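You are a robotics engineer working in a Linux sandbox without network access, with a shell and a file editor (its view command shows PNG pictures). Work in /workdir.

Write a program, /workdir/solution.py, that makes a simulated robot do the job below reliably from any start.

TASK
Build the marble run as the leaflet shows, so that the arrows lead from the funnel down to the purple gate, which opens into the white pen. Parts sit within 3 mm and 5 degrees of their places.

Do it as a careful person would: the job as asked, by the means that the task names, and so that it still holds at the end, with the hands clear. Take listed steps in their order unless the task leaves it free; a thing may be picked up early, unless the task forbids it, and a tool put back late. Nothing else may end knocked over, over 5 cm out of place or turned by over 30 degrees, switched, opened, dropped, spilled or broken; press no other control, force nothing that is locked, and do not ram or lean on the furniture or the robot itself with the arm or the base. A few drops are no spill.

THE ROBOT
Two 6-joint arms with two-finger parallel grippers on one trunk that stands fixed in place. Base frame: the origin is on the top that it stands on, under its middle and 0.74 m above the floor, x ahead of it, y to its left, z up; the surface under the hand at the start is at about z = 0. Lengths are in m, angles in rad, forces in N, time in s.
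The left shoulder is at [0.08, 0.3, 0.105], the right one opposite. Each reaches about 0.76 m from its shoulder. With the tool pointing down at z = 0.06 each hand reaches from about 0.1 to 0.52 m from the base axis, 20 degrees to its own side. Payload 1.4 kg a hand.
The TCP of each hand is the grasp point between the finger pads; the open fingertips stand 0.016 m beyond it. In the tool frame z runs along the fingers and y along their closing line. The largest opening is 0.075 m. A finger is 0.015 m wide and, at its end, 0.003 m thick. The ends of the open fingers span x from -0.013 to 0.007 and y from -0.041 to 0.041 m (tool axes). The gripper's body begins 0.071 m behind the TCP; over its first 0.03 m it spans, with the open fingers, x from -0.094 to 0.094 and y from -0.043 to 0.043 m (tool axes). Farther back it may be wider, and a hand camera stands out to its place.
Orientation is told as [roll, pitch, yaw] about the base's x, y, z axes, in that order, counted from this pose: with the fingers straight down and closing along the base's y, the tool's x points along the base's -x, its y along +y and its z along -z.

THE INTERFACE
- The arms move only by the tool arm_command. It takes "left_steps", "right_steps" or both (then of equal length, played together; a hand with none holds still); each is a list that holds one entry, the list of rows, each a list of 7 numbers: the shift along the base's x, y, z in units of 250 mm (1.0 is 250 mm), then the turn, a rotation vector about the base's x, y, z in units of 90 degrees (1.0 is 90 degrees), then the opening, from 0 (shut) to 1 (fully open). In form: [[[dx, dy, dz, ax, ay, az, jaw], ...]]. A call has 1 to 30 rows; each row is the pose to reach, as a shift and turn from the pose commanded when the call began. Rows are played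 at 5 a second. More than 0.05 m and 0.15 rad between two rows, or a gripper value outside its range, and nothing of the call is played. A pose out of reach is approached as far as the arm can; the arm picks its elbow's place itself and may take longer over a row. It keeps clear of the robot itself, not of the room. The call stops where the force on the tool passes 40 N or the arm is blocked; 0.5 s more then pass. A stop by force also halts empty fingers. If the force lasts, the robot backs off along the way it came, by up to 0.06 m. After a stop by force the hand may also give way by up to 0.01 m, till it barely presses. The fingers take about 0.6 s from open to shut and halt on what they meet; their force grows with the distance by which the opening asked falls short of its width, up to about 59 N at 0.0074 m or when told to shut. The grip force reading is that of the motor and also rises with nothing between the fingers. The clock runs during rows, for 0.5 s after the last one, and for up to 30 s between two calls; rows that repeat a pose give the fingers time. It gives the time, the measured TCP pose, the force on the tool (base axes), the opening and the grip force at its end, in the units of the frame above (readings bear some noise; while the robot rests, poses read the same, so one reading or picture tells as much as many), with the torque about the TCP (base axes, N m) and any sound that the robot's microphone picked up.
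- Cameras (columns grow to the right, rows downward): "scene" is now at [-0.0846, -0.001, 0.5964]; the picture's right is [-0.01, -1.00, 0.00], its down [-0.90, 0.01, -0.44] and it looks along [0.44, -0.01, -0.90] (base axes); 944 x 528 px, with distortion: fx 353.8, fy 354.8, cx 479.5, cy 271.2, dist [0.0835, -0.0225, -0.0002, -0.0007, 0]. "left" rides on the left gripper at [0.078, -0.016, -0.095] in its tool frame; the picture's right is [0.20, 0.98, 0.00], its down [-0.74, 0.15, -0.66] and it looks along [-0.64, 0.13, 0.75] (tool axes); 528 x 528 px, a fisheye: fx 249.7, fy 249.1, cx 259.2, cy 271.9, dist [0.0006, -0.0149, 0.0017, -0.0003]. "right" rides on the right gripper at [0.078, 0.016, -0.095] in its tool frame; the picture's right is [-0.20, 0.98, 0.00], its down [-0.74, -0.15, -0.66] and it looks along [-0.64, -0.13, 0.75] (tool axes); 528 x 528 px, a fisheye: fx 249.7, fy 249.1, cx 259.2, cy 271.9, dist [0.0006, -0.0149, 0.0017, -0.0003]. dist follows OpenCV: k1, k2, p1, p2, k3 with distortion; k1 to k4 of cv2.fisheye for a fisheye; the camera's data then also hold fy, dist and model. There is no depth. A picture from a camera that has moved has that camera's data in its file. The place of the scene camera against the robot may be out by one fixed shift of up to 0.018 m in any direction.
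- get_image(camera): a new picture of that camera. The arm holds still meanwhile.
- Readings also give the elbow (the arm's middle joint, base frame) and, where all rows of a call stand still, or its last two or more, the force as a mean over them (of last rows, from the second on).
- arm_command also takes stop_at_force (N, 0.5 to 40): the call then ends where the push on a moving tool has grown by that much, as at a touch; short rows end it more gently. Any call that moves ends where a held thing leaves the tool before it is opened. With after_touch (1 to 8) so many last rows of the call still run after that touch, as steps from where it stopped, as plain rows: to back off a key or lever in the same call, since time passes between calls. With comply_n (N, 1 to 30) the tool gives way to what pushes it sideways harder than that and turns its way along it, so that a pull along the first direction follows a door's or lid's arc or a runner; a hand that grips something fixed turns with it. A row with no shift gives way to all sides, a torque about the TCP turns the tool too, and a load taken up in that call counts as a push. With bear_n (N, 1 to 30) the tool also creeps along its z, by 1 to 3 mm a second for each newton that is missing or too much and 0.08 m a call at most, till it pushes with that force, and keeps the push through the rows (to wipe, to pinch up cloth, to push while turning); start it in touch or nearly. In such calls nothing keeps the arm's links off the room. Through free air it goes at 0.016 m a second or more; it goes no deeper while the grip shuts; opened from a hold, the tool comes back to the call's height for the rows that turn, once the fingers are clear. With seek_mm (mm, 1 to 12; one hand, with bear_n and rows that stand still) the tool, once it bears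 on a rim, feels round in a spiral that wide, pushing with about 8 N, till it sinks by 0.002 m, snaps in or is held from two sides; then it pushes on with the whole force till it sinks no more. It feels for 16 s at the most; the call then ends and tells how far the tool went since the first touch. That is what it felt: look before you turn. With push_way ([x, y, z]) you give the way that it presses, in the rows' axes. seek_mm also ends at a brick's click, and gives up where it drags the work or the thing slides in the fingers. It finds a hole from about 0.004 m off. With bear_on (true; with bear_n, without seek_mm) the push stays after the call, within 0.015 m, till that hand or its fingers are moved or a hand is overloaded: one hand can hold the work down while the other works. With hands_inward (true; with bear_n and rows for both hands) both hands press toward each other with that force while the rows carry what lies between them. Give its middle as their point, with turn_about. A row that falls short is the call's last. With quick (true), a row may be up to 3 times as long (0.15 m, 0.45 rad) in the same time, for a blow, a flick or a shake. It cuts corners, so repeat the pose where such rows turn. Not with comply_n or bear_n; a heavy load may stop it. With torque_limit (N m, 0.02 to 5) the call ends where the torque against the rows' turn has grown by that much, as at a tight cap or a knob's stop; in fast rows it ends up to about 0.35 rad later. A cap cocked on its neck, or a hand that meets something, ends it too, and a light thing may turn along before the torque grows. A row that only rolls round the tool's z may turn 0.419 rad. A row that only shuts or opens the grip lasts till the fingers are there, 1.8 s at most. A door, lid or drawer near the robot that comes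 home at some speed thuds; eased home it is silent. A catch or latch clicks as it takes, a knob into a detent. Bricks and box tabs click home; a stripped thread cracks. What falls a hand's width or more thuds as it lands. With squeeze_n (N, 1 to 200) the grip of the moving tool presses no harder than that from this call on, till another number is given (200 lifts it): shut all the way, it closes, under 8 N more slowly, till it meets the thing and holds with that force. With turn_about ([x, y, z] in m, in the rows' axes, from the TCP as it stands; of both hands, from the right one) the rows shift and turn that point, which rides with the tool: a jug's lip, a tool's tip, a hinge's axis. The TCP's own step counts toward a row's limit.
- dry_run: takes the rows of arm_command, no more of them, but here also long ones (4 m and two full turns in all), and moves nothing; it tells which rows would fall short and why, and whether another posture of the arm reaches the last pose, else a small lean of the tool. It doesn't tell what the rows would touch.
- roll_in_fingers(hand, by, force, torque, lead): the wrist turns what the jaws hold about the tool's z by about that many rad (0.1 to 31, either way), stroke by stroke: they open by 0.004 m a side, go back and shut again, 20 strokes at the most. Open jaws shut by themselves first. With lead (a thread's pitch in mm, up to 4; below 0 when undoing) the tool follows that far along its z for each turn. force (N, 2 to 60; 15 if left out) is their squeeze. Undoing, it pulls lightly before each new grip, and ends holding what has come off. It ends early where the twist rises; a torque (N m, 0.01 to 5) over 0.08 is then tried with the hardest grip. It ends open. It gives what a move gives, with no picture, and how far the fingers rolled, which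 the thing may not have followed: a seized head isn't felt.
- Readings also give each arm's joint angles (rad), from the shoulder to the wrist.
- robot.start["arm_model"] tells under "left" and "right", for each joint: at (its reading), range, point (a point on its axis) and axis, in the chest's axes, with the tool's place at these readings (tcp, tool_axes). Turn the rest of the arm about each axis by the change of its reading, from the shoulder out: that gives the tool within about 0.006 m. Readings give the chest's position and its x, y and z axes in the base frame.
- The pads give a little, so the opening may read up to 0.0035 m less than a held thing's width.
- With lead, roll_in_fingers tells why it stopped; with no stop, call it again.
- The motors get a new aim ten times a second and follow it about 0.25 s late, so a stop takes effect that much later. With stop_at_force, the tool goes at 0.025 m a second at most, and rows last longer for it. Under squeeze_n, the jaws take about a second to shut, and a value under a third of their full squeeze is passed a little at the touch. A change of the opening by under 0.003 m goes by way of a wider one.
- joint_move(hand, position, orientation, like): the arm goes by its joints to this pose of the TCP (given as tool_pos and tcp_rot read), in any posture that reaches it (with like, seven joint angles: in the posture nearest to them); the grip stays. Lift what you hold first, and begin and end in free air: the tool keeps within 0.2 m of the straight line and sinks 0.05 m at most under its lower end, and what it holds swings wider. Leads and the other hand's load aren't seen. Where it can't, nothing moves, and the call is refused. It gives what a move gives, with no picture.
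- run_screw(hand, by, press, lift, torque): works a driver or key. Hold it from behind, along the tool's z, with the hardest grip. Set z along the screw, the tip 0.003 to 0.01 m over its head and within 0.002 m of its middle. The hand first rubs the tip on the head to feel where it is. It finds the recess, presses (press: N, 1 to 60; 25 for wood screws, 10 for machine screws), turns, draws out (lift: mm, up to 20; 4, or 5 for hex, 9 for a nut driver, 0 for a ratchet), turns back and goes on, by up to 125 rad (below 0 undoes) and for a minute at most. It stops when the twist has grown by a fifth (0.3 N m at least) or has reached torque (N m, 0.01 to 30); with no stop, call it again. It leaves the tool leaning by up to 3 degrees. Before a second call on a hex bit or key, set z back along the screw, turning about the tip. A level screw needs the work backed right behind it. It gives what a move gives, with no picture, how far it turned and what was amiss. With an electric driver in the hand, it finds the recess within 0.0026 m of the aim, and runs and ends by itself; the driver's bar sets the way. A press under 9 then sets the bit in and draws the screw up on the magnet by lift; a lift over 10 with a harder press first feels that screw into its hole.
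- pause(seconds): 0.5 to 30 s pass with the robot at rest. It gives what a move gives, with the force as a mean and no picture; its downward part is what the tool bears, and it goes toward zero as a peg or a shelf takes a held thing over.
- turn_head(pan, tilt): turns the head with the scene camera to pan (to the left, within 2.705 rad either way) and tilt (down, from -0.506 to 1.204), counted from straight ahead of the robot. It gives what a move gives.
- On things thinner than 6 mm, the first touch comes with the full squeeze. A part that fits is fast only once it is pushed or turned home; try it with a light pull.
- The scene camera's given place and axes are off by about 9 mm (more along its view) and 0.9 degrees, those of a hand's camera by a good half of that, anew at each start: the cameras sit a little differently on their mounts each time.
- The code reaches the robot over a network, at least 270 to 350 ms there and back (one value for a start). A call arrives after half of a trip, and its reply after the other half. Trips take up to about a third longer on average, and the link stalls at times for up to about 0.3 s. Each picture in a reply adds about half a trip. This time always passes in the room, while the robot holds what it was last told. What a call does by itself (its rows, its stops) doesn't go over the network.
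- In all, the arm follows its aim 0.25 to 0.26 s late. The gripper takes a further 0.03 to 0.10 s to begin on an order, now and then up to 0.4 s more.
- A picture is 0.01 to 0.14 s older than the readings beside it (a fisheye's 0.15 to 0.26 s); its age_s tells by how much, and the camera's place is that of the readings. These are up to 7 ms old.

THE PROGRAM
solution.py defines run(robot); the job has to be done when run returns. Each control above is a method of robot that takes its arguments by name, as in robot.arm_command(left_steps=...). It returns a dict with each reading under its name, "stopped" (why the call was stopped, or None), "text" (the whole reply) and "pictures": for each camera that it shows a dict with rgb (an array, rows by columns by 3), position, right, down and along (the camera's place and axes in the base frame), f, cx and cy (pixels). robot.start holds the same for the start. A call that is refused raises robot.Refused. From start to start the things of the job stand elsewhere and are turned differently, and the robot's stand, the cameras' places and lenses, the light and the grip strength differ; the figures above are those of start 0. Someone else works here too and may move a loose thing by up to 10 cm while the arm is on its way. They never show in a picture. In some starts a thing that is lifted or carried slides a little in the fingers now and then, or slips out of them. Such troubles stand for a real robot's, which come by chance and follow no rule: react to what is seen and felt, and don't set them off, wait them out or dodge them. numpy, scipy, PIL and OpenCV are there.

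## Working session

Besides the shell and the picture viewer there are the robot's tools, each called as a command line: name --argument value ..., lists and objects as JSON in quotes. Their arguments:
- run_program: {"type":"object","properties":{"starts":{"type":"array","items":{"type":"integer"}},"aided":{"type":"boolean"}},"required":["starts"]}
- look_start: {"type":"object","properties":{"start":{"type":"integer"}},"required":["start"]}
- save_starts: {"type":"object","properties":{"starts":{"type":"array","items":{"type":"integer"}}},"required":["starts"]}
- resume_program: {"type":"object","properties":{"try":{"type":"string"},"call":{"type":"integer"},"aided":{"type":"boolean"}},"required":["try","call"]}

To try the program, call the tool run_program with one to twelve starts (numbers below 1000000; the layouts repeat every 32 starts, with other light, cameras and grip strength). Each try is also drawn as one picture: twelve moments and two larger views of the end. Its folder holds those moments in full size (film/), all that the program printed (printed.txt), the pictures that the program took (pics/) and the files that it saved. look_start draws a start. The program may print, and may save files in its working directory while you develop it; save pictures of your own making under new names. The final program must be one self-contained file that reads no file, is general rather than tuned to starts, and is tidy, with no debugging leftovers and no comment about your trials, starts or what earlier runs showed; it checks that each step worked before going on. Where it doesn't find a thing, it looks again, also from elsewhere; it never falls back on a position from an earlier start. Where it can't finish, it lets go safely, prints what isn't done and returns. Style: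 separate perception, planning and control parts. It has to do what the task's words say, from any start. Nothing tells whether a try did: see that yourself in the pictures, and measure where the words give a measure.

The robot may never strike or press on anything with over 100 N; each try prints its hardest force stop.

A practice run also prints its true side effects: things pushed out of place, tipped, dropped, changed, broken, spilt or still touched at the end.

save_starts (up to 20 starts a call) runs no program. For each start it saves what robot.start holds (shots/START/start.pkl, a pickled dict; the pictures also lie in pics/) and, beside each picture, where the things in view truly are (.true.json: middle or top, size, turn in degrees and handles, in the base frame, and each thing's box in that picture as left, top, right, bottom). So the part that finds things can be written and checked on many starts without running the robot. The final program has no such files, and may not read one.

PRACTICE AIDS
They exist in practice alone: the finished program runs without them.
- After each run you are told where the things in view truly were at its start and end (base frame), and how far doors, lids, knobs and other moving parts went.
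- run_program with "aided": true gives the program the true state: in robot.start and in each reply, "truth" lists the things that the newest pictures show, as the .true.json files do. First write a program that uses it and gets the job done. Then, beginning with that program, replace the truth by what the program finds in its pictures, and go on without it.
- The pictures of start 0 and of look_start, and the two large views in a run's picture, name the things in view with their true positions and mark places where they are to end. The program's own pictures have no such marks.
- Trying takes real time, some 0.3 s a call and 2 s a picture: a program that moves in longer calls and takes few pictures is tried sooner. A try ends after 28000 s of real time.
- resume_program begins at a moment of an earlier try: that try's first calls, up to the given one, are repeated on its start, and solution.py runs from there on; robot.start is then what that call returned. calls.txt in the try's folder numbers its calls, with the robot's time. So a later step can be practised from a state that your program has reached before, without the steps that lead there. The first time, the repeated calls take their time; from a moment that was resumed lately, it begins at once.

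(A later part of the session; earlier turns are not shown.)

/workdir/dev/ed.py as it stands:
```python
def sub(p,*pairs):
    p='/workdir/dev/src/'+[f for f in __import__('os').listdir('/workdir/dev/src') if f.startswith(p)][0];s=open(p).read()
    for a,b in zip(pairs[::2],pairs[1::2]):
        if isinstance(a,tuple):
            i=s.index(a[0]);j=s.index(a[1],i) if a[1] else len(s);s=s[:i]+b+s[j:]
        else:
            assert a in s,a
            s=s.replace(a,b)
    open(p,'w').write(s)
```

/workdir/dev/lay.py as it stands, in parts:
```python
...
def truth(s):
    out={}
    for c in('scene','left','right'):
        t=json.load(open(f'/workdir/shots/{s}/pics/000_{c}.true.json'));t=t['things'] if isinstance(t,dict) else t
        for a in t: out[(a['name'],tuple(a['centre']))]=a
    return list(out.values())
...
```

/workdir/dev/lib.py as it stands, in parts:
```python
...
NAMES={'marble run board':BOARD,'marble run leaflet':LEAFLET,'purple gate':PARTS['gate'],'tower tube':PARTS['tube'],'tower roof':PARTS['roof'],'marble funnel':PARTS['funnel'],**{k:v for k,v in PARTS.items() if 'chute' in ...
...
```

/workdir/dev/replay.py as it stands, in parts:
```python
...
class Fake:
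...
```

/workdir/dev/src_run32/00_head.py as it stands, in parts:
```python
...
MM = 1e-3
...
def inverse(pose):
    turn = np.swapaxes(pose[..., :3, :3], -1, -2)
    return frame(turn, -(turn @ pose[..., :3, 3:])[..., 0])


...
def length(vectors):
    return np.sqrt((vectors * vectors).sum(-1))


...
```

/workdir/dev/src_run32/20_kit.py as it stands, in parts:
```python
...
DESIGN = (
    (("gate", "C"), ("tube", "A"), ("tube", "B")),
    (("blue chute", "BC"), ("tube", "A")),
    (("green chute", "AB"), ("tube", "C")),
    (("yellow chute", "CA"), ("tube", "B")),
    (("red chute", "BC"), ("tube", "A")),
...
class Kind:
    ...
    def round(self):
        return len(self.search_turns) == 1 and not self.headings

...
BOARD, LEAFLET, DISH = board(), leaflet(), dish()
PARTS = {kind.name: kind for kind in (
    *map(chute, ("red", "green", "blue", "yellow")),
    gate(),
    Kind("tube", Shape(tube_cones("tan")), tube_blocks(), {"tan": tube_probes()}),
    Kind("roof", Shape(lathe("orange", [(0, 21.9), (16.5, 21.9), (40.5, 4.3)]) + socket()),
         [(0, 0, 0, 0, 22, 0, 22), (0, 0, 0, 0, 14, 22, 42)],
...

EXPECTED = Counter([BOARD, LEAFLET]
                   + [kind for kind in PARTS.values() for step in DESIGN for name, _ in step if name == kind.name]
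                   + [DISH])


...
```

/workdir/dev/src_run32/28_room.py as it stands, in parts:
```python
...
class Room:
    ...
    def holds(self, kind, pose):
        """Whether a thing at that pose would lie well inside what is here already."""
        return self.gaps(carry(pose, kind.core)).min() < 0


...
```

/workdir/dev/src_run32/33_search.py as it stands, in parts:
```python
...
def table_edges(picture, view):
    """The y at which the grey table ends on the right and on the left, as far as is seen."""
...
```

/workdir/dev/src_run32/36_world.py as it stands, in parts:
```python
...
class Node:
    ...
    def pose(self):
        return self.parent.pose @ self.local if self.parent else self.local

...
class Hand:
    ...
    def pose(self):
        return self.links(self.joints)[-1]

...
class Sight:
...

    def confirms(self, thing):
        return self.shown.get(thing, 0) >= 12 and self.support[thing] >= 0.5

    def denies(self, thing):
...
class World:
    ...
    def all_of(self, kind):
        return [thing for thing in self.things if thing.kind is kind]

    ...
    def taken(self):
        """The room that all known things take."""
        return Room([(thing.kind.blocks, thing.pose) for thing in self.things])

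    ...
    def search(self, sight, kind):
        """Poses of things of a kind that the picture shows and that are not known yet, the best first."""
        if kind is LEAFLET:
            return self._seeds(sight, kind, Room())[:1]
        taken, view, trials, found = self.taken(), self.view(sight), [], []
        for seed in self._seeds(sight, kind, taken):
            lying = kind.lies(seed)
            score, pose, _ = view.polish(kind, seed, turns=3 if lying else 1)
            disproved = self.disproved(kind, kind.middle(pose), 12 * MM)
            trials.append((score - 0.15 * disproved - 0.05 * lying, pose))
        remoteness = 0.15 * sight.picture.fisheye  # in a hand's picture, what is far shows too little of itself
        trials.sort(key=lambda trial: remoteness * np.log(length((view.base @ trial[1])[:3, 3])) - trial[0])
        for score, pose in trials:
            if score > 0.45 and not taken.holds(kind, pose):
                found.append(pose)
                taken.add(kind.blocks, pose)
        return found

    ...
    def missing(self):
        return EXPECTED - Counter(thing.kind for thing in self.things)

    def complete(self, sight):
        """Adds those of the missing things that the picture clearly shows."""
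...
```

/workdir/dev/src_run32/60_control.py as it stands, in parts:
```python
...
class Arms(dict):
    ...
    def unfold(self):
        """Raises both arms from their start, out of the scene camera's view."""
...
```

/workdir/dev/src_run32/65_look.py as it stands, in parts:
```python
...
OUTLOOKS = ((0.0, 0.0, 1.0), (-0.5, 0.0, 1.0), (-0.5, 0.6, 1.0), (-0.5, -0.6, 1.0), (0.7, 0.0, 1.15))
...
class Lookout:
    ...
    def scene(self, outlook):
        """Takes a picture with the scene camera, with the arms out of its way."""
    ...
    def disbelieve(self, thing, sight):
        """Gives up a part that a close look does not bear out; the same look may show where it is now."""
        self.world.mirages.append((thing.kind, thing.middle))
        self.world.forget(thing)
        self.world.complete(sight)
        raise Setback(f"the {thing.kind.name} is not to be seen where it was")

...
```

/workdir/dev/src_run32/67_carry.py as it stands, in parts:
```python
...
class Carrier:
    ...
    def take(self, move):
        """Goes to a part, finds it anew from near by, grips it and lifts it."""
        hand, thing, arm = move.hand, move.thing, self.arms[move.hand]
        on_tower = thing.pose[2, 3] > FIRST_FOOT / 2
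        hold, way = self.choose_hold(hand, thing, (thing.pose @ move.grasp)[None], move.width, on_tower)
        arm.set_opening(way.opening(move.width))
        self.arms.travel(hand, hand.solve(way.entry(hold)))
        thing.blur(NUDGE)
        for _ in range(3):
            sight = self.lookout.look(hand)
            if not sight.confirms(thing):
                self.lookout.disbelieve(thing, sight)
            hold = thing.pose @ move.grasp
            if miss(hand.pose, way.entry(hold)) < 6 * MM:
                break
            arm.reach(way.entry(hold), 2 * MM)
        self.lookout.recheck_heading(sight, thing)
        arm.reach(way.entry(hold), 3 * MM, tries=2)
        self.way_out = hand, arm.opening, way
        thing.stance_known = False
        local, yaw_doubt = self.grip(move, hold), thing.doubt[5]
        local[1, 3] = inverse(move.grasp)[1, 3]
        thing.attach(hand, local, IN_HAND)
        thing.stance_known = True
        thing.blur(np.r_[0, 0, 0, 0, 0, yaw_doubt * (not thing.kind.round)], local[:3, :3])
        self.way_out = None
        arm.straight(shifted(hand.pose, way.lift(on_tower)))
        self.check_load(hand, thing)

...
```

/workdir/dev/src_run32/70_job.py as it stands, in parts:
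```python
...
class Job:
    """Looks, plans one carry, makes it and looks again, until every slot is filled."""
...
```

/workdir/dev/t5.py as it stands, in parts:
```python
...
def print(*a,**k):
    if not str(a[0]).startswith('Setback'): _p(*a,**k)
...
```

```bash
cd /workdir/dev; python3 - <<'E'
import sys;sys.path.insert(0,'/workdir/dev')
from ed import sub
sub('20','''EXPECTED = Counter([BOARD, LEAFLET]
                   + [kind for kind in PARTS.values() for step in DESIGN for name, _ in step if name == kind.name]
                   + [DISH])
''','''# In the order of the search: what is found first cannot be mistaken for a part.
EXPECTED = Counter([BOARD, LEAFLET, DISH]
                   + [kind for kind in PARTS.values() for step in DESIGN for name, _ in step if name == kind.name])
''')
sub('36','''            if score > 0.45 and not taken.holds(kind, pose):
''','''            if score > (0.35 if kind is DISH else 0.45) and not taken.holds(kind, pose):
''','''    def confirms(self, thing):
        return self.shown.get(thing, 0) >= 12 and self.support[thing] >= 0.5
''','''    def confirms(self, thing, least=0.5):
        return self.shown.get(thing, 0) >= 12 and self.support[thing] >= least
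''')
sub('67','''            if not sight.confirms(thing):
                self.lookout.disbelieve(thing, sight)
            hold = thing.pose @ move.grasp
''','''            if not sight.confirms(thing, 0.6):
                self.lookout.disbelieve(thing, sight)
            hold = thing.pose @ move.grasp
''')
E
cat > t_first.py <<'E'
"""first survey picture of each logged run: what complete() finds"""
from replay import *
for run in sys.argv[1:]:
    r=Fake(run);job=Job(r);w=job.world;job.arms.unfold();s=job.lookout.scene(OUTLOOKS[0]);w.table_y=table_edges(s.picture,inverse(s.camera.pose))
    w.complete(s);T=[t for t in truth(int(run.split('_')[1])%32) if t['name'] in NAMES] if os.path.exists(f"/workdir/shots/{int(run.split('_')[1])%32}") else []
    P=[t for t in w.things if t.kind in PARTS.values()]
    false=[(t.kind.name,(t.pose[:2,3]/MM).round()) for t in P if T and min([length(t.pose[:2,3]-np.array(x['centre'][:2])) for x in T if NAMES[x['name']] is t.kind]+[9])>.04]
    print(run,len(w.things),'missing',{k.name:n for k,n in w.missing().items()},'dish',[(t.pose[:2,3]/MM).round().tolist() for t in w.all_of(DISH)],'not in truth',false,'weakest %.2f'%min(s.support[t] for t in P),flush=True)
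E
R=$(ls ../runs | grep -E '^03[0-2]_|^029' | sed 's/^0//; s/start//'); echo $R | xargs -n8 -P2 python3 t_first.py 2>&1 | cut -c1-250
```

```text
30_130 17 missing {} dish [[643.0, -371.0]] not in truth [] weakest 0.76
29_100 15 missing {'tube': 2} dish [[625.0, -79.0]] not in truth [] weakest 0.83
30_131 16 missing {'funnel': 1} dish [[577.0, -542.0]] not in truth [] weakest 0.82
29_101 17 missing {} dish [[633.0, -394.0]] not in truth [] weakest 0.80
31_138 15 missing {'green chute': 1, 'tube': 1} dish [[584.0, -242.0]] not in truth [] weakest 0.70
29_102 17 missing {} dish [[620.0, -479.0]] not in truth [] weakest 0.70
31_139 15 missing {'yellow chute': 1, 'tube': 1} dish [[585.0, -630.0]] not in truth [] weakest 0.79
29_103 17 missing {} dish [[623.0, -387.0]] not in truth [] weakest 0.81
31_140 17 missing {} dish [[634.0, -482.0]] not in truth [] weakest 0.75
29_104 17 missing {} dish [[621.0, -390.0]] not in truth [] weakest 0.75
31_141 17 missing {} dish [[617.0, -329.0]] not in truth [] weakest 0.77
29_105 16 missing {'tube': 1} dish [[645.0, -187.0]] not in truth [] weakest 0.73
31_142 17 missing {} dish [[647.0, -395.0]] not in truth [] weakest 0.80
30_128 17 missing {} dish [[637.0, -337.0]] not in truth [] weakest 0.80
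30_129 16 missing {'tube': 1} dish [[626.0, -100.0]] not in truth [] weakest 0.81
31_143 17 missing {} dish [[647.0, -200.0]] not in truth [] weakest 0.77
31_144 16 missing {'tube': 1} dish [[625.0, -597.0]] not in truth [] weakest 0.79
32_152 16 missing {'tube': 1} dish [[615.0, -401.0]] not in truth [] weakest 0.82
31_145 16 missing {'gate': 1} dish [[633.0, -473.0]] not in truth [] weakest 0.79
32_153 15 missing {'gate': 1, 'tube': 1} dish [[642.0, -588.0]] not in truth [] weakest 0.75
31_146 17 missing {} dish [[635.0, -251.0]] not in truth [] weakest 0.78
32_154 16 missing {'blue chute': 1} dish [[635.0, -582.0]] not in truth [] weakest 0.79
31_147 16 missing {'tube': 1} dish [[635.0, -508.0]] not in truth [] weakest 0.76
32_155 17 missing {} dish [[631.0, -497.0]] not in truth [] weakest 0.71
31_148 15 missing {'tube': 2} dish [[630.0, -92.0]] not in truth [] weakest 0.79
32_156 16 missing {'roof': 1} dish [[618.0, -302.0]] not in truth [] weakest 0.72
32_149 17 missing {} dish [[624.0, -278.0]] not in truth [] weakest 0.79
32_157 16 missing {'roof': 1} dish [[622.0, -492.0]] not in truth [] weakest 0.70
32_150 16 missing {'tube': 1} dish [[623.0, -489.0]] not in truth [] weakest 0.80
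32_158 17 missing {} dish [[604.0, -382.0]] not in truth [] weakest 0.83
32_151 16 missing {'gate': 1} dish [[626.0, -495.0]] not in truth [] weakest 0.73
32_159 17 missing {} dish [[636.0, -288.0]] not in truth [] weakest 0.78
```

```bash
cd /workdir/dev; cat src/25_arm.py src/28_room.py; rm -rf src_run33; cp -r src src_run33; bash build.sh final; python3 lint.py; awk 'length>120' ../solution.py | wc -l; grep -nE "open\(|pickle|truth|imwrite|debug|start [0-9]|trial runs|earlier run" ../solution.py
```

```text
# ======================================================================================
# Models: the arms
# ======================================================================================
# The hand's axes have z up the wrist, y along the closing line and x away from the camera.
# Joints are counted from the pose with the upper arm upright and the fingers down.

ARM_FOOT = {hand: np.array([0.06, 0.3 * SIDE[hand], 0.105]) for hand in HANDS}
LINKS = ((2, (0.02, 0, 0)), (1, (0, 0, 0.264)), (1, (0.245, 0, 0.06)), (1, (0, 0, -0.074)),
         (0, (0, 0, 0)), (2, (-0.044, 0, -0.1663)))  # axis of the joint, then the link beyond it
JOINT_LOW = np.array([-2.58, -1.535, -1.536, -3.106, -1.535, -2.059])
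JOINT_HIGH = np.array([2.58, 2.059, 1.483, -0.036, 1.535, 2.059])
STIFFNESS = np.array([80.0, 80.0, 80.0, 10.0, 10.0, 10.0])       # N m per rad
FRICTION_LAG = np.array([3.6, 10.5, 4.3, 3.8, 3.6, 4.0]) * 1e-3  # a joint stops this short of its aim
BACKLASH = np.array([2.2, 0.4, 0.3, 0.2, 0.75, 0.9]) * 1e-3
PARKED = np.array([0.0, -0.35, -0.65, -0.75, 0.0, 0.0])


def tool_pose(readings, hand):
    return frame(Rotation.from_euler("xyz", readings[hand + "_tcp_rot"]).as_matrix(), readings[hand + "_tool_pos"])


def link_poses(joints):
    """Poses (..., 7, 4, 4) of the six joints and the hand, from the arm's foot."""
    turn, place = np.broadcast_to(np.eye(3), joints.shape[:-1] + (3, 3)), np.zeros(joints.shape[:-1] + (3,))
    poses = []
    for (axis, link), angle in zip(LINKS, np.moveaxis(joints, -1, 0)):
        turn = turn @ axis_turn(axis, angle)
        poses.append(frame(turn, place))
        place = place + turn @ link
    return np.stack(poses + [frame(turn, place)], -3)


def solve_joints(pose):
    """The joints that give hand poses, from the arm's foot; nan where these are out of reach."""
    (_, (offset, _, _)), (_, (_, _, upper)), (_, (run, _, rise)), (_, (_, _, drop)), _, (_, tool) = LINKS
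    wrist = pose[..., :3, 3] - pose[..., :3, :3] @ tool
    swing = np.arctan2(wrist[..., 1], wrist[..., 0])
    turn = axis_turn(2, -swing) @ pose[..., :3, :3]
    pitch = np.arctan2(turn[..., 0, 2], turn[..., 2, 2])
    out = np.hypot(wrist[..., 0], wrist[..., 1]) - offset - drop * np.sin(pitch)
    up = wrist[..., 2] - drop * np.cos(pitch)
    fore = np.hypot(run, rise)
    with np.errstate(invalid="ignore"):
        bend = np.arccos((out * out + up * up - upper * upper - fore * fore) / (2 * upper * fore))
    shoulder = np.arctan2(out, up) - np.arctan2(fore * np.sin(bend), upper + fore * np.cos(bend))
    elbow = bend - np.arctan2(run, rise)
    return np.stack([swing, shoulder, elbow, pitch - shoulder - elbow, -np.arcsin(np.clip(turn[..., 1, 2], -1, 1)),
                     np.arctan2(turn[..., 1, 0], turn[..., 1, 1])], -1)


def joint_twists(poses):
    """Twists (6 x 6; the origin's velocity, then the turn) that the joints give to the hand."""
    axes = np.array([pose[:3, axis] for pose, (axis, _) in zip(poses, LINKS)])
    return np.r_[np.cross(poses[:6, :3, 3], axes).T, axes.T]


def finger_shape(side):
    knee = [(27.4, 0, 13.8), (27.4, 2.5, 13.8), (-6.8, 0, 13.8), (-6.8, 7.1, 13.8)]
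    tip = [(x, y, -13.8) for x in (-6.3, 5.8) for y in (0, 2.5)]
    root = [(31.1, 0, 20), (44.2, 0, 56), (44.2, 14, 56)] + [(-6.8, y, z) for y in (0, 22.5) for z in (51.4, 56)]
    return Shape([], [("black", MM * np.array(knee + end) * [1, side, 1]) for end in (tip, root)])


FULL_OPENING = 75 * MM
PAD = 4 * MM  # the middle of the pads lies this far beyond the TCP
PAD_GIVE = 1.5 * MM  # the opening reads this much less than a held width
FINGERS = {side: finger_shape(side) for side in (1, -1)}
GRIPPER_BODY = Shape(lathe("black", [(90, 32), (200, 32)], 44), [box("black", (-12, 80), (-62, 62), (50, 92))])

# Balls (x, y, z, radius; mm) that cover a finger, from its inner face, and the rest of the hand.
FINGER_BALLS = MM * np.array([(-4, 2, -13, 3), (4, 2, -13, 3), (-3, 3, -2, 4), (12, 3, -2, 4),
                              (-2, 4, 14, 5), (26, 4, 14, 5), (0, 8, 32, 8), (41, 7, 33, 8),
                              (3, 12, 55, 13), (30, 12, 55, 13), (58, 12, 53, 13), (84, 13, 59, 13)])
HAND_BALLS = MM * np.array([(x, y, 88, 21) for x in (8, 42, 76) for y in (-28, 0, 28)]
                           + [(44, 0, 125, 36), (44, 0, 166, 40), (-5, 0, 135, 18), (-45, 0, 120, 20)])
CAMERA_BALL = MM * np.array([0, 0, -12, 25])  # in the camera's axes
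NOMINAL_CAMERA_BALL = MM * np.array([-86, 0, 104, 40])  # in the hand's, wide enough for either side
ARM_BALLS = (  # joint, place in its axes, radius
    (3, (0.062, 0, -0.074), 0.043), (3, (0.015, 0, -0.01), 0.045), (2, (0.17, 0, 0.055), 0.04),
    (2, (0.09, 0, 0.045), 0.055), (2, (0, 0, 0), 0.06), (1, (0, 0, 0.18), 0.041), (1, (0, 0, 0.115), 0.033))
UPPER_ARM_RADIUS = 0.04


def finger_balls(opening):
    return np.concatenate([(FINGER_BALLS + [0, opening / 2, 0, 0]) * [1, side, 1, 1] for side in (1, -1)])


# The robot's own feet and camera mast, as blocks in the base frame.
ROBOT_BLOCKS = ([block for y in (-300, 300) for block in ((60, y, 36, 100, 0, 0, 8), (60, y, 0, 0, 40, 0, 145))]
                + [(5, 0, 0, 0, 52, 0, 50), (-10, 0, 15, 0, 30, 0, 250), (-45, 0, 45, 0, 40, 250, 700)])


def keep_out(side):
    """Blocks around the arms' feet that the robot keeps a hand out of, going by its readings."""
    return ([(60, y, 36, 104, 5, 0, 55) for y in (-300, 300)]
            + [(60, 300 * side, 0, 0, 72, 84, 126), (82, -300 * side, 0, 0, 55, 84, 126)])


# ======================================================================================
# Models: the room that things take
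# ======================================================================================

class Room:
    """Rounded blocks, in groups that each have a pose."""
    HORIZON = 60 * MM  # wider gaps are not told apart

    def __init__(self, groups=()):
        self.groups = []
        for blocks, pose in groups:
            self.add(blocks, pose)

    def add(self, blocks, pose=np.eye(4)):
        blocks = MM * np.array(blocks, float)
        x, y, half_x, half_y, radius, z0, z1 = blocks.T
        low = (x - half_x - radius).min(), (y - half_y - radius).min(), z0.min()
        high = (x + half_x + radius).max(), (y + half_y + radius).max(), z1.max()
        corners = carry(pose, np.array(list(itertools.product(*zip(low, high)))))
        self.groups.append((blocks, inverse(pose), corners.min(0), corners.max(0)))

    def gaps(self, centres, radii=0.0):
        """The gap between each ball (..., 3) and the nearest block; negative where they overlap."""
        points, radii = centres.reshape(-1, 3), np.broadcast_to(radii, centres.shape[:-1]).ravel()
        gaps = np.full(len(points), self.HORIZON)
        reach = radii + self.HORIZON
        for blocks, view, low, high in self.groups:
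            near = np.flatnonzero((points[:, 1] + reach > low[1]) & (points[:, 1] - reach < high[1]))
            near = near[((points[near] + reach[near, None] > low) & (points[near] - reach[near, None] < high)).all(1)]
            x, y, z = carry(view, points[near]).T
            for middle_x, middle_y, half_x, half_y, radius, z0, z1 in blocks if len(near) else ():
                out_x, out_y = np.abs(x - middle_x) - half_x, np.abs(y - middle_y) - half_y
                level = outside(out_x, out_y) - radius
                gaps[near] = np.minimum(gaps[near], outside(level, np.maximum(z0 - z, z - z1)) - radii[near])
        return gaps.reshape(centres.shape[:-1])

    def holds(self, kind, pose):
        """Whether a thing at that pose would lie well inside what is here already."""
        return self.gaps(carry(pose, kind.core)).min() < 0


def outside(first, second):
    """Signed distance from a corner, given the signed distances from its two faces."""
    return np.hypot(np.maximum(first, 0), np.maximum(second, 0)) + np.minimum(np.maximum(first, second), 0)


2644 ../solution.py
unused def __str__
unused def __len__
0
```

run_program --starts '[188,192,225,258,291,324,357,390,423,456,489,522]'

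```text
start 188: the program ran to its end; ended at 1054 s after 486 calls; force stops 0; side effects: none; picture: runs/033_start188/film.png
truly, at the start (base frame, m): marble run board middle [0.379, 0.062, 0.016], turned -104.0 degrees; purple gate middle [0.245, -0.173, 0.025], turned -16.0 degrees; blue chute middle [0.373, -0.226, 0.025], turned 96.0 degrees; green chute middle [0.445, 0.33, 0.025], turned -87.0 degrees; yellow chute middle [0.467, -0.188, 0.025], turned -86.0 degrees; red chute middle [0.363, 0.38, 0.025], turned 84.0 degrees; tower tube middle [0.219, 0.294, 0.025], turned 152.0 degrees; tower tube middle [0.298, 0.62, 0.025], turned -105.0 degrees; tower tube middle [0.543, 0.341, 0.025], turned 46.0 degrees; tower tube middle [0.284, 0.46, 0.025], turned -158.0 degrees; tower tube middle [0.108, 0.046, 0.025], turned 133.0 degrees; tower tube middle [0.221, -0.351, 0.025], turned -91.0 degrees; marble funnel middle [0.572, -0.417, 0.021], turned -74.0 degrees; tower roof middle [0.124, 0.419, 0.021], turned 40.0 degrees; tower roof middle [0.541, -0.332, 0.021], turned -119.0 degrees; marble middle [0.629, -0.28, 0.012], turned -90.0 degrees
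truly, at the end (base frame, m): marble run board middle [0.379, 0.062, 0.016], turned -104.0 degrees; purple gate middle [0.324, 0.082, 0.046], turned -104.0 degrees; blue chute middle [0.373, 0.039, 0.084], turned 136.0 degrees; green chute middle [0.438, 0.058, 0.122], turned -104.0 degrees; yellow chute middle [0.389, 0.105, 0.16], turned 16.0 degrees; red chute middle [0.373, 0.04, 0.198], turned 136.0 degrees; tower tube middle [0.324, 0.086, 0.122], turned 79.0 degrees; tower tube middle [0.454, 0.123, 0.046], turned -179.0 degrees; tower tube middle [0.454, 0.124, 0.198], turned 62.0 degrees; tower tube middle [0.421, -0.008, 0.046], turned 127.0 degrees; tower tube middle [0.454, 0.123, 0.084], turned 179.0 degrees; tower tube middle [0.421, -0.007, 0.16], turned -91.0 degrees; marble funnel middle [0.422, -0.007, 0.232], turned -13.0 degrees; tower roof middle [0.454, 0.124, 0.232], turned 11.0 degrees; tower roof middle [0.325, 0.087, 0.232], turned -60.0 degrees
Setback: the blue chute has slipped out of the fingers.
Setback: the left arm stopped short: stopped in row 1 (left hand): the held thing left the tool; the commanded pose is now the measured one.
The marble run is built.

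start 192: the program ran to its end; ended at 425 s after 196 calls; force stops 0; side effects: none; picture: runs/033_start192/film.png
truly, at the start (base frame, m): marble run board middle [0.409, 0.011, 0.016], turned -90.0 degrees; purple gate middle [0.108, -0.06, 0.025], turned 97.0 degrees; blue chute middle [0.23, -0.31, 0.025], turned -85.0 degrees; green chute middle [0.481, 0.296, 0.025], turned -90.0 degrees; yellow chute middle [0.427, -0.27, 0.025], turned -99.0 degrees; red chute middle [0.369, 0.327, 0.025], turned -83.0 degrees; tower tube middle [0.252, 0.074, 0.025], turned -151.0 degrees; tower tube middle [0.232, 0.314, 0.025], turned -108.0 degrees; tower tube middle [0.3, 0.188, 0.025], turned -142.0 degrees; tower tube middle [0.281, 0.525, 0.025], turned -119.0 degrees; tower tube middle [0.333, -0.289, 0.025], turned 19.0 degrees; tower tube middle [0.584, -0.241, 0.025], turned 7.0 degrees; marble funnel middle [0.368, -0.533, 0.021], turned 22.0 degrees; tower roof middle [0.424, 0.513, 0.021], turned 10.0 degrees; tower roof middle [0.309, -0.374, 0.021], turned -176.0 degrees; marble middle [0.629, -0.33, 0.012], turned -90.0 degrees
truly, at the end (base frame, m): marble run board middle [0.409, 0.011, 0.016], turned -90.0 degrees; purple gate middle [0.108, -0.06, 0.025], turned 97.0 degrees; blue chute middle [0.23, -0.31, 0.025], turned -85.0 degrees; green chute middle [0.481, 0.296, 0.025], turned -90.0 degrees; yellow chute middle [0.427, -0.27, 0.025], turned -99.0 degrees; red chute middle [0.369, 0.327, 0.025], turned -83.0 degrees; tower tube middle [0.252, 0.074, 0.025], turned -151.0 degrees; tower tube middle [0.232, 0.314, 0.025], turned -108.0 degrees; tower tube middle [0.3, 0.188, 0.025], turned -142.0 degrees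; tower tube middle [0.281, 0.525, 0.025], turned -119.0 degrees; tower tube middle [0.333, -0.289, 0.025], turned 19.0 degrees; tower tube middle [0.584, -0.241, 0.025], turned 7.0 degrees; marble funnel middle [0.368, -0.533, 0.021], turned 22.0 degrees; tower roof middle [0.424, 0.513, 0.021], turned 10.0 degrees; tower roof middle [0.309, -0.374, 0.021], turned -176.0 degrees
Setback: the board is not to be seen.
Setback: the board is not to be seen.
Setback: the board is not to be seen.
Setback: the board is not to be seen.
Setback: the board is not to be seen.
Setback: the board is not to be seen.
Setback: the board is not to be seen.
Setback: the board is not to be seen.
Setback: the board is not to be seen.
Setback: the board is not to be seen.
Not done: the gate on C in storey 1, the tube on A in storey 1, the tube on B in storey 1, the blue chute on B-C in storey 2, the tube on A in storey 2, the green chute on A-B in storey 3, the tube on C in storey 3, the yellow chute on C-A in storey 4, the tube on B in storey 4, the red chute on B-C in storey 5, the tube on A in storey 5, the roof on A in storey 6, the roof on C in storey 6, the funnel on B in storey 6

start 225: the program ran to its end; ended at 925 s after 431 calls; force stops 0; side effects: none; picture: runs/033_start225/film.png
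truly, at the start (base frame, m): marble run board middle [0.353, 0.3, 0.016], turned -86.0 degrees; purple gate middle [0.178, 0.181, 0.025], turned 38.0 degrees; blue chute middle [0.406, 0.054, 0.025], turned 92.0 degrees; green chute middle [0.528, 0.584, 0.025], turned 14.0 degrees; yellow chute middle [0.136, -0.115, 0.025], turned -59.0 degrees; red chute middle [0.37, 0.588, 0.025], turned 85.0 degrees; tower tube middle [0.294, 0.655, 0.025], turned -21.0 degrees; tower tube middle [0.248, 0.807, 0.025], turned 8.0 degrees; tower tube middle [0.197, 0.543, 0.025], turned -1.0 degrees; tower tube middle [0.078, 0.506, 0.025], turned 99.0 degrees; tower tube middle [0.283, 0.107, 0.025], turned -177.0 degrees; tower tube middle [0.497, -0.223, 0.025], turned -60.0 degrees; marble funnel middle [0.064, 0.146, 0.021], turned 149.0 degrees; tower roof middle [0.42, 0.721, 0.021], turned -174.0 degrees; tower roof middle [0.569, 0.012, 0.021], turned -34.0 degrees; marble run leaflet middle [0.61, 0.3, 0.133], turned -93.0 degrees
truly, at the end (base frame, m): marble run board middle [0.353, 0.3, 0.016], turned -86.0 degrees; purple gate middle [0.294, 0.302, 0.046], turned -85.0 degrees; blue chute middle [0.355, 0.276, 0.084], turned 154.0 degrees; green chute middle [0.41, 0.314, 0.122], turned -86.0 degrees; yellow chute middle [0.349, 0.343, 0.16], turned 34.0 degrees; red chute middle [0.354, 0.276, 0.198], turned 154.0 degrees; tower tube middle [0.293, 0.305, 0.122], turned -63.0 degrees; tower tube middle [0.415, 0.246, 0.16], turned -77.0 degrees; tower tube middle [0.416, 0.247, 0.046], turned -73.0 degrees; tower tube middle [0.405, 0.381, 0.046], turned 28.0 degrees; tower tube middle [0.405, 0.381, 0.198], turned 51.0 degrees; marble funnel middle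 [0.414, 0.247, 0.232], turned -145.0 degrees; tower roof middle [0.405, 0.381, 0.232], turned 145.0 degrees; tower roof middle [0.292, 0.305, 0.232], turned -17.0 degrees
Setback: the tube is not to be seen where it was.
The marble run is built.

start 258: the program ran to its end; ended at 797 s after 392 calls; force stops 0; side effects: none; picture: runs/033_start258/film.png
truly, at the start (base frame, m): marble run board middle [0.245, 0.018, 0.016], turned 17.0 degrees; purple gate middle [0.238, -0.493, 0.025], turned 70.0 degrees; blue chute middle [0.352, -0.286, 0.025], turned 102.0 degrees; green chute middle [0.433, -0.003, 0.025], turned -91.0 degrees; yellow chute middle [0.451, -0.223, 0.025], turned -104.0 degrees; red chute middle [0.359, 0.265, 0.025], turned 85.0 degrees; tower tube middle [0.177, 0.238, 0.025], turned -118.0 degrees; tower tube middle [0.5, 0.355, 0.025], turned -145.0 degrees; tower tube middle [0.275, 0.193, 0.025], turned -20.0 degrees; tower tube middle [0.555, 0.209, 0.025], turned 91.0 degrees; tower tube middle [0.533, -0.397, 0.025], turned 152.0 degrees; tower tube middle [0.431, -0.423, 0.025], turned 162.0 degrees; marble funnel middle [0.478, -0.541, 0.021], turned -161.0 degrees; tower roof middle [0.251, 0.325, 0.021], turned 160.0 degrees; tower roof middle [0.238, -0.271, 0.021], turned -38.0 degrees; marble middle [0.629, -0.38, 0.012], turned -90.0 degrees
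truly, at the end (base frame, m): marble run board middle [0.245, 0.018, 0.016], turned 17.0 degrees; purple gate middle [0.256, -0.04, 0.046], turned 17.0 degrees; blue chute middle [0.268, 0.025, 0.084], turned -103.0 degrees; green chute middle [0.219, 0.071, 0.122], turned 17.0 degrees; yellow chute middle [0.203, 0.005, 0.16], turned 137.0 degrees; red chute middle [0.268, 0.024, 0.198], turned -103.0 degrees; tower tube middle [0.154, 0.052, 0.198], turned -100.0 degrees; tower tube middle [0.283, 0.091, 0.046], turned 172.0 degrees; tower tube middle [0.154, 0.051, 0.046], turned -93.0 degrees; tower tube middle [0.283, 0.091, 0.16], turned 108.0 degrees; tower tube middle [0.253, -0.041, 0.122], turned -146.0 degrees; tower tube middle [0.154, 0.052, 0.084], turned -105.0 degrees; marble funnel middle [0.283, 0.09, 0.232], turned -68.0 degrees; tower roof middle [0.154, 0.052, 0.232], turned 27.0 degrees; tower roof middle [0.252, -0.041, 0.232], turned -49.0 degrees
The marble run is built.

start 291: the program ran to its end; ended at 1019 s after 461 calls; force stops 0; side effects: none; picture: runs/033_start291/film.png
truly, at the start (base frame, m): marble run board middle [0.334, -0.177, 0.016], turned 76.0 degrees; purple gate middle [0.215, -0.538, 0.025], turned -126.0 degrees; blue chute middle [0.308, -0.464, 0.025], turned 82.0 degrees; green chute middle [0.395, 0.08, 0.025], turned -87.0 degrees; yellow chute middle [0.262, -0.694, 0.025], turned 97.0 degrees; red chute middle [0.307, 0.121, 0.025], turned 88.0 degrees; tower tube middle [0.159, -0.051, 0.025], turned -45.0 degrees; tower tube middle [0.384, 0.321, 0.025], turned -160.0 degrees; tower tube middle [0.508, 0.097, 0.025], turned 32.0 degrees; tower tube middle [0.194, 0.118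, 0.025], turned 16.0 degrees; tower tube middle [0.448, -0.48, 0.025], turned -69.0 degrees; tower tube middle [0.392, -0.377, 0.025], turned 3.0 degrees; marble funnel middle [0.056, -0.558, 0.021], turned -93.0 degrees; tower roof middle [0.469, 0.254, 0.021], turned 57.0 degrees; tower roof middle [0.381, -0.652, 0.021], turned -146.0 degrees; marble run leaflet middle [0.57, -0.19, 0.133], turned -90.0 degrees
truly, at the end (base frame, m): marble run board middle [0.334, -0.177, 0.016], turned 76.0 degrees; purple gate middle [0.389, -0.198, 0.046], turned 76.0 degrees; blue chute middle [0.339, -0.154, 0.084], turned -44.0 degrees; green chute middle [0.274, -0.173, 0.122], turned 76.0 degrees; yellow chute middle [0.322, -0.22, 0.16], turned -164.0 degrees; red chute middle [0.339, -0.154, 0.198], turned -44.0 degrees; tower tube middle [0.29, -0.107, 0.046], turned -74.0 degrees; tower tube middle [0.29, -0.107, 0.16], turned 142.0 degrees; tower tube middle [0.258, -0.238, 0.198], turned 18.0 degrees; tower tube middle [0.258, -0.238, 0.084], turned -43.0 degrees; tower tube middle [0.388, -0.201, 0.122], turned -37.0 degrees; tower tube middle [0.259, -0.238, 0.046], turned 19.0 degrees; marble funnel middle [0.29, -0.108, 0.232], turned 12.0 degrees; tower roof middle [0.257, -0.238, 0.232], turned -33.0 degrees; tower roof middle [0.387, -0.201, 0.232], turned -100.0 degrees
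Setback: the red chute is not to be seen where it was.
The marble run is built.

start 324: the program ran to its end; ended at 887 s after 405 calls; force stops 0; side effects: none; picture: runs/033_start324/film.png
truly, at the start (base frame, m): marble run board middle [0.331, 0.275, 0.016], turned -85.0 degrees; purple gate middle [0.195, 0.04, 0.025], turned 65.0 degrees; blue chute middle [0.346, 0.001, 0.025], turned 70.0 degrees; green chute middle [0.465, 0.551, 0.025], turned -89.0 degrees; yellow chute middle [0.483, 0.13, 0.025], turned 89.0 degrees; red chute middle [0.377, 0.522, 0.025], turned 89.0 degrees; tower tube middle [0.216, 0.477, 0.025], turned 129.0 degrees; tower tube middle [0.095, 0.644, 0.025], turned -82.0 degrees; tower tube middle [0.371, 0.755, 0.025], turned 134.0 degrees; tower tube middle [0.071, 0.524, 0.025], turned 112.0 degrees; tower tube middle [0.095, 0.029, 0.025], turned -47.0 degrees; tower tube middle [0.516, -0.228, 0.025], turned -6.0 degrees; marble funnel middle [0.469, -0.032, 0.021], turned -3.0 degrees; tower roof middle [0.252, 0.588, 0.021], turned -68.0 degrees; tower roof middle [0.34, -0.196, 0.021], turned -42.0 degrees; marble run leaflet middle [0.627, 0.275, 0.133], turned -89.0 degrees
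truly, at the end (base frame, m): marble run board middle [0.331, 0.275, 0.016], turned -85.0 degrees; purple gate middle [0.272, 0.276, 0.046], turned -85.0 degrees; blue chute middle [0.334, 0.252, 0.084], turned 155.0 degrees; green chute middle [0.388, 0.291, 0.122], turned -84.0 degrees; yellow chute middle [0.327, 0.319, 0.16], turned 35.0 degrees; red chute middle [0.333, 0.252, 0.198], turned 156.0 degrees; tower tube middle [0.382, 0.358, 0.084], turned 103.0 degrees; tower tube middle [0.395, 0.223, 0.046], turned 178.0 degrees; tower tube middle [0.272, 0.279, 0.122], turned 94.0 degrees; tower tube middle [0.382, 0.358, 0.046], turned 42.0 degrees; tower tube middle [0.395, 0.224, 0.16], turned 107.0 degrees; tower tube middle [0.382, 0.358, 0.198], turned 75.0 degrees; marble funnel middle [0.395, 0.224, 0.232], turned 31.0 degrees; tower roof middle [0.272, 0.28, 0.232], turned -138.0 degrees; tower roof middle [0.382, 0.358, 0.232], turned 22.0 degrees
The marble run is built.

start 357: the program ran to its end; ended at 722 s after 360 calls; force stops 0; side effects: none; picture: runs/033_start357/film.png
truly, at the start (base frame, m): marble run board middle [0.213, -0.057, 0.016], turned -180.0 degrees; purple gate middle [0.434, -0.206, 0.025], turned 86.0 degrees; blue chute middle [0.326, -0.263, 0.025], turned 84.0 degrees; green chute middle [0.422, 0.132, 0.025], turned 89.0 degrees; yellow chute middle [0.422, -0.071, 0.025], turned -107.0 degrees; red chute middle [0.429, 0.281, 0.025], turned 167.0 degrees; tower tube middle [0.27, 0.218, 0.025], turned 17.0 degrees; tower tube middle [0.095, 0.163, 0.025], turned 107.0 degrees; tower tube middle [0.343, 0.18, 0.025], turned 69.0 degrees; tower tube middle [0.262, 0.307, 0.025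], turned 128.0 degrees; tower tube middle [0.22, -0.265, 0.025], turned 52.0 degrees; tower tube middle [0.219, -0.384, 0.025], turned -11.0 degrees; marble funnel middle [0.415, -0.48, 0.021], turned -118.0 degrees; tower roof middle [0.345, 0.492, 0.021], turned 137.0 degrees; tower roof middle [0.442, -0.332, 0.021], turned 97.0 degrees; marble middle [0.629, -0.38, 0.012], turned -90.0 degrees
truly, at the end (base frame, m): marble run board middle [0.213, -0.057, 0.016], turned -180.0 degrees; purple gate middle [0.22, 0.002, 0.046], turned -180.0 degrees; blue chute middle [0.19, -0.057, 0.084], turned 60.0 degrees; green chute middle [0.224, -0.115, 0.122], turned -180.0 degrees; yellow chute middle [0.257, -0.057, 0.16], turned -60.0 degrees; red chute middle [0.19, -0.058, 0.198], turned 60.0 degrees; tower tube middle [0.291, -0.115, 0.084], turned -28.0 degrees; tower tube middle [0.291, -0.116, 0.198], turned 33.0 degrees; tower tube middle [0.223, 0.001, 0.122], turned 24.0 degrees; tower tube middle [0.156, -0.116, 0.16], turned 24.0 degrees; tower tube middle [0.156, -0.115, 0.046], turned 93.0 degrees; marble funnel middle [0.157, -0.117, 0.232], turned -27.0 degrees; tower roof middle [0.223, 0.001, 0.232], turned 33.0 degrees; tower roof middle [0.291, -0.115, 0.232], turned 140.0 degrees
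The marble run is built.

start 390: the program ran to its end; ended at 730 s after 357 calls; force stops 0; side effects: none; picture: runs/033_start390/film.png
truly, at the start (base frame, m): marble run board middle [0.356, -0.107, 0.016], turned -96.0 degrees; purple gate middle [0.243, -0.287, 0.025], turned -110.0 degrees; blue chute middle [0.377, -0.392, 0.025], turned 90.0 degrees; green chute middle [0.573, 0.227, 0.025], turned 69.0 degrees; yellow chute middle [0.453, -0.4, 0.025], turned -90.0 degrees; red chute middle [0.332, 0.125, 0.025], turned 83.0 degrees; tower tube middle [0.187, -0.039, 0.025], turned 42.0 degrees; tower tube middle [0.462, 0.089, 0.025], turned 109.0 degrees; tower tube middle [0.428, 0.307, 0.025], turned -95.0 degrees; tower tube middle [0.191, 0.035, 0.025], turned -81.0 degrees; tower tube middle [0.453, -0.554, 0.025], turned -54.0 degrees; tower tube middle [0.194, -0.591, 0.025], turned 78.0 degrees; marble funnel middle [0.167, -0.479, 0.021], turned 138.0 degrees; tower roof middle [0.236, 0.184, 0.021], turned 79.0 degrees; tower roof middle [0.276, -0.443, 0.021], turned 171.0 degrees; marble run leaflet middle [0.614, -0.155, 0.133], turned -91.0 degrees
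truly, at the end (base frame, m): marble run board middle [0.356, -0.107, 0.016], turned -96.0 degrees; purple gate middle [0.298, -0.095, 0.046], turned -96.0 degrees; blue chute middle [0.353, -0.131, 0.084], turned 145.0 degrees; green chute middle [0.414, -0.103, 0.122], turned -96.0 degrees; yellow chute middle [0.36, -0.064, 0.16], turned 25.0 degrees; red chute middle [0.353, -0.131, 0.198], turned 144.0 degrees; tower tube middle [0.421, -0.036, 0.084], turned 23.0 degrees; tower tube middle [0.408, -0.17, 0.16], turned 87.0 degrees; tower tube middle [0.421, -0.036, 0.198], turned -147.0 degrees; tower tube middle [0.298, -0.092, 0.122], turned -99.0 degrees; tower tube middle [0.421, -0.035, 0.046], turned 17.0 degrees; tower tube middle [0.408, -0.17, 0.046], turned 165.0 degrees; marble funnel middle [0.408, -0.17, 0.232], turned -109.0 degrees; tower roof middle [0.422, -0.035, 0.232], turned 43.0 degrees; tower roof middle [0.298, -0.091, 0.232], turned -136.0 degrees
The marble run is built.

start 423: the program ran to its end; ended at 963 s after 492 calls; force stops 0; side effects: none; picture: runs/033_start423/film.png
truly, at the start (base frame, m): marble run board middle [0.382, -0.044, 0.016], turned -82.0 degrees; purple gate middle [0.208, -0.395, 0.025], turned 46.0 degrees; blue chute middle [0.396, -0.297, 0.025], turned -86.0 degrees; green chute middle [0.451, 0.256, 0.025], turned 12.0 degrees; yellow chute middle [0.18, -0.151, 0.025], turned 108.0 degrees; red chute middle [0.409, 0.467, 0.025], turned 176.0 degrees; tower tube middle [0.218, 0.048, 0.025], turned -34.0 degrees; tower tube middle [0.404, 0.376, 0.025], turned 42.0 degrees; tower tube middle [0.24, 0.302, 0.025], turned -162.0 degrees; tower tube middle [0.263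, 0.445, 0.025], turned -79.0 degrees; tower tube middle [0.301, -0.449, 0.025], turned 98.0 degrees; tower tube middle [0.313, -0.299, 0.025], turned -138.0 degrees; marble funnel middle [0.458, -0.578, 0.021], turned 178.0 degrees; tower roof middle [0.171, 0.189, 0.021], turned -109.0 degrees; tower roof middle [0.536, -0.475, 0.021], turned 89.0 degrees; marble middle [0.629, -0.38, 0.012], turned -90.0 degrees
truly, at the end (base frame, m): marble run board middle [0.382, -0.044, 0.016], turned -82.0 degrees; purple gate middle [0.323, -0.046, 0.046], turned -81.0 degrees; blue chute middle [0.385, -0.067, 0.084], turned 158.0 degrees; green chute middle [0.439, -0.026, 0.122], turned -82.0 degrees; yellow chute middle [0.377, -0.001, 0.16], turned 38.0 degrees; red chute middle [0.386, -0.067, 0.198], turned 158.0 degrees; tower tube middle [0.448, -0.093, 0.16], turned -41.0 degrees; tower tube middle [0.43, 0.04, 0.046], turned -10.0 degrees; tower tube middle [0.43, 0.04, 0.198], turned -141.0 degrees; tower tube middle [0.43, 0.04, 0.084], turned -147.0 degrees; tower tube middle [0.448, -0.093, 0.046], turned 163.0 degrees; tower tube middle [0.323, -0.042, 0.122], turned -85.0 degrees; marble funnel middle [0.448, -0.093, 0.232], turned -116.0 degrees; tower roof middle [0.431, 0.04, 0.232], turned -41.0 degrees; tower roof middle [0.323, -0.041, 0.232], turned 125.0 degrees
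Setback: the gate would not go on to its spigot.
Setback: the right arm stopped short: stopped in row 5 (right hand): the held thing left the tool; the commanded pose is now the measured one.
Setback: the right arm stopped short: out of reach.
The marble run is built.

start 456: the program ran to its end; ended at 815 s after 387 calls; force stops 0; side effects: none; picture: runs/033_start456/film.png
truly, at the start (base frame, m): marble run board middle [0.347, -0.03, 0.016], turned -90.0 degrees; purple gate middle [0.157, -0.056, 0.025], turned 97.0 degrees; blue chute middle [0.48, -0.492, 0.025], turned -178.0 degrees; green chute middle [0.159, 0.085, 0.025], turned -70.0 degrees; yellow chute middle [0.483, -0.365, 0.025], turned -57.0 degrees; red chute middle [0.445, 0.272, 0.025], turned 15.0 degrees; tower tube middle [0.601, 0.316, 0.025], turned 118.0 degrees; tower tube middle [0.283, 0.168, 0.025], turned 22.0 degrees; tower tube middle [0.365, 0.442, 0.025], turned -36.0 degrees; tower tube middle [0.471, 0.402, 0.025], turned -90.0 degrees; tower tube middle [0.487, -0.05, 0.025], turned 5.0 degrees; tower tube middle [0.097, -0.15, 0.025], turned 48.0 degrees; marble funnel middle [0.333, -0.349, 0.021], turned -33.0 degrees; tower roof middle [0.39, 0.154, 0.021], turned 43.0 degrees; tower roof middle [0.252, -0.245, 0.021], turned -175.0 degrees; marble middle [0.629, -0.38, 0.012], turned -90.0 degrees
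truly, at the end (base frame, m): marble run board middle [0.348, -0.03, 0.016], turned -90.0 degrees; purple gate middle [0.289, -0.023, 0.046], turned -90.0 degrees; blue chute middle [0.347, -0.053, 0.084], turned 150.0 degrees; green chute middle [0.406, -0.02, 0.122], turned -90.0 degrees; yellow chute middle [0.347, 0.015, 0.16], turned 30.0 degrees; red chute middle [0.347, -0.053, 0.198], turned 150.0 degrees; tower tube middle [0.289, -0.019, 0.122], turned 57.0 degrees; tower tube middle [0.406, 0.048, 0.046], turned 21.0 degrees; tower tube middle [0.406, 0.048, 0.084], turned -81.0 degrees; tower tube middle [0.406, -0.087, 0.046], turned -150.0 degrees; tower tube middle [0.406, 0.048, 0.198], turned 64.0 degrees; tower tube middle [0.405, -0.087, 0.16], turned 137.0 degrees; marble funnel middle [0.406, -0.087, 0.232], turned -4.0 degrees; tower roof middle [0.289, -0.02, 0.232], turned 15.0 degrees; tower roof middle [0.406, 0.048, 0.232], turned -131.0 degrees
Setback: the green chute is not to be seen where it was.
The marble run is built.

start 489: the program ran to its end; ended at 1007 s after 446 calls; force stops 0; side effects: none; picture: runs/033_start489/film.png
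truly, at the start (base frame, m): marble run board middle [0.301, 0.179, 0.016], turned 92.0 degrees; purple gate middle [0.209, -0.24, 0.025], turned 169.0 degrees; blue chute middle [0.438, -0.353, 0.025], turned 88.0 degrees; green chute middle [0.518, 0.423, 0.025], turned 127.0 degrees; yellow chute middle [0.258, -0.007, 0.025], turned -2.0 degrees; red chute middle [0.39, 0.47, 0.025], turned 100.0 degrees; tower tube middle [0.456, 0.261, 0.025], turned -93.0 degrees; tower tube middle [0.273, 0.626, 0.025], turned -98.0 degrees; tower tube middle [0.207, 0.343, 0.025], turned 35.0 degrees; tower tube middle [0.092, 0.454, 0.025], turned -6.0 degrees; tower tube middle [0.43, -0.165, 0.025], turned 122.0 degrees; tower tube middle [0.348, -0.128, 0.025], turned -21.0 degrees; marble funnel middle [0.526, -0.252, 0.021], turned -178.0 degrees; tower roof middle [0.352, 0.666, 0.021], turned -52.0 degrees; tower roof middle [0.281, -0.201, 0.021], turned 101.0 degrees; marble middle [0.629, -0.18, 0.012], turned -90.0 degrees
truly, at the end (base frame, m): marble run board middle [0.301, 0.179, 0.016], turned 92.0 degrees; purple gate middle [0.36, 0.175, 0.046], turned 92.0 degrees; blue chute middle [0.3, 0.203, 0.084], turned -28.0 degrees; green chute middle [0.242, 0.167, 0.122], turned 92.0 degrees; yellow chute middle [0.302, 0.135, 0.16], turned -148.0 degrees; red chute middle [0.299, 0.203, 0.198], turned -28.0 degrees; tower tube middle [0.24, 0.234, 0.16], turned -105.0 degrees; tower tube middle [0.36, 0.171, 0.122], turned 175.0 degrees; tower tube middle [0.244, 0.1, 0.198], turned 54.0 degrees; tower tube middle [0.24, 0.234, 0.046], turned -154.0 degrees; tower tube middle [0.245, 0.099, 0.046], turned 167.0 degrees; tower tube middle [0.245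, 0.099, 0.084], turned 11.0 degrees; marble funnel middle [0.239, 0.234, 0.232], turned -116.0 degrees; tower roof middle [0.245, 0.1, 0.232], turned -140.0 degrees; tower roof middle [0.359, 0.171, 0.232], turned 134.0 degrees
Setback: the blue chute is not to be seen where it was.
The marble run is built.

start 522: the program ran to its end; ended at 923 s after 444 calls; force stops 0; side effects: none; picture: runs/033_start522/film.png
truly, at the start (base frame, m): marble run board middle [0.34, 0.131, 0.016], turned -88.0 degrees; purple gate middle [0.135, 0.087, 0.025], turned -125.0 degrees; blue chute middle [0.295, -0.152, 0.025], turned 90.0 degrees; green chute middle [0.143, 0.419, 0.025], turned -95.0 degrees; yellow chute middle [0.371, -0.095, 0.025], turned -94.0 degrees; red chute middle [0.412, 0.468, 0.025], turned -158.0 degrees; tower tube middle [0.145, 0.212, 0.025], turned 82.0 degrees; tower tube middle [0.42, 0.63, 0.025], turned 14.0 degrees; tower tube middle [0.229, 0.657, 0.025], turned 4.0 degrees; tower tube middle [0.088, 0.571, 0.025], turned -65.0 degrees; tower tube middle [0.446, -0.372, 0.025], turned -10.0 degrees; tower tube middle [0.196, -0.118, 0.025], turned -103.0 degrees; marble funnel middle [0.458, -0.226, 0.021], turned 128.0 degrees; tower roof middle [0.281, 0.332, 0.021], turned -5.0 degrees; tower roof middle [0.261, -0.332, 0.021], turned 39.0 degrees; marble middle [0.579, -0.23, 0.012], turned -90.0 degrees
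truly, at the end (base frame, m): marble run board middle [0.34, 0.131, 0.016], turned -88.0 degrees; purple gate middle [0.281, 0.135, 0.046], turned -88.0 degrees; blue chute middle [0.341, 0.107, 0.084], turned 152.0 degrees; green chute middle [0.399, 0.143, 0.122], turned -88.0 degrees; yellow chute middle [0.339, 0.175, 0.16], turned 32.0 degrees; red chute middle [0.342, 0.107, 0.198], turned 152.0 degrees; tower tube middle [0.396, 0.211, 0.198], turned 83.0 degrees; tower tube middle [0.282, 0.139, 0.122], turned -59.0 degrees; tower tube middle [0.396, 0.21, 0.046], turned -71.0 degrees; tower tube middle [0.396, 0.211, 0.084], turned -153.0 degrees; tower tube middle [0.402, 0.076, 0.16], turned 53.0 degrees; tower tube middle [0.401, 0.075, 0.046], turned -57.0 degrees; marble funnel middle [0.402, 0.076, 0.232], turned 159.0 degrees; tower roof middle [0.396, 0.211, 0.232], turned -48.0 degrees; tower roof middle [0.282, 0.139, 0.232], turned 145.0 degrees
The marble run is built.
```

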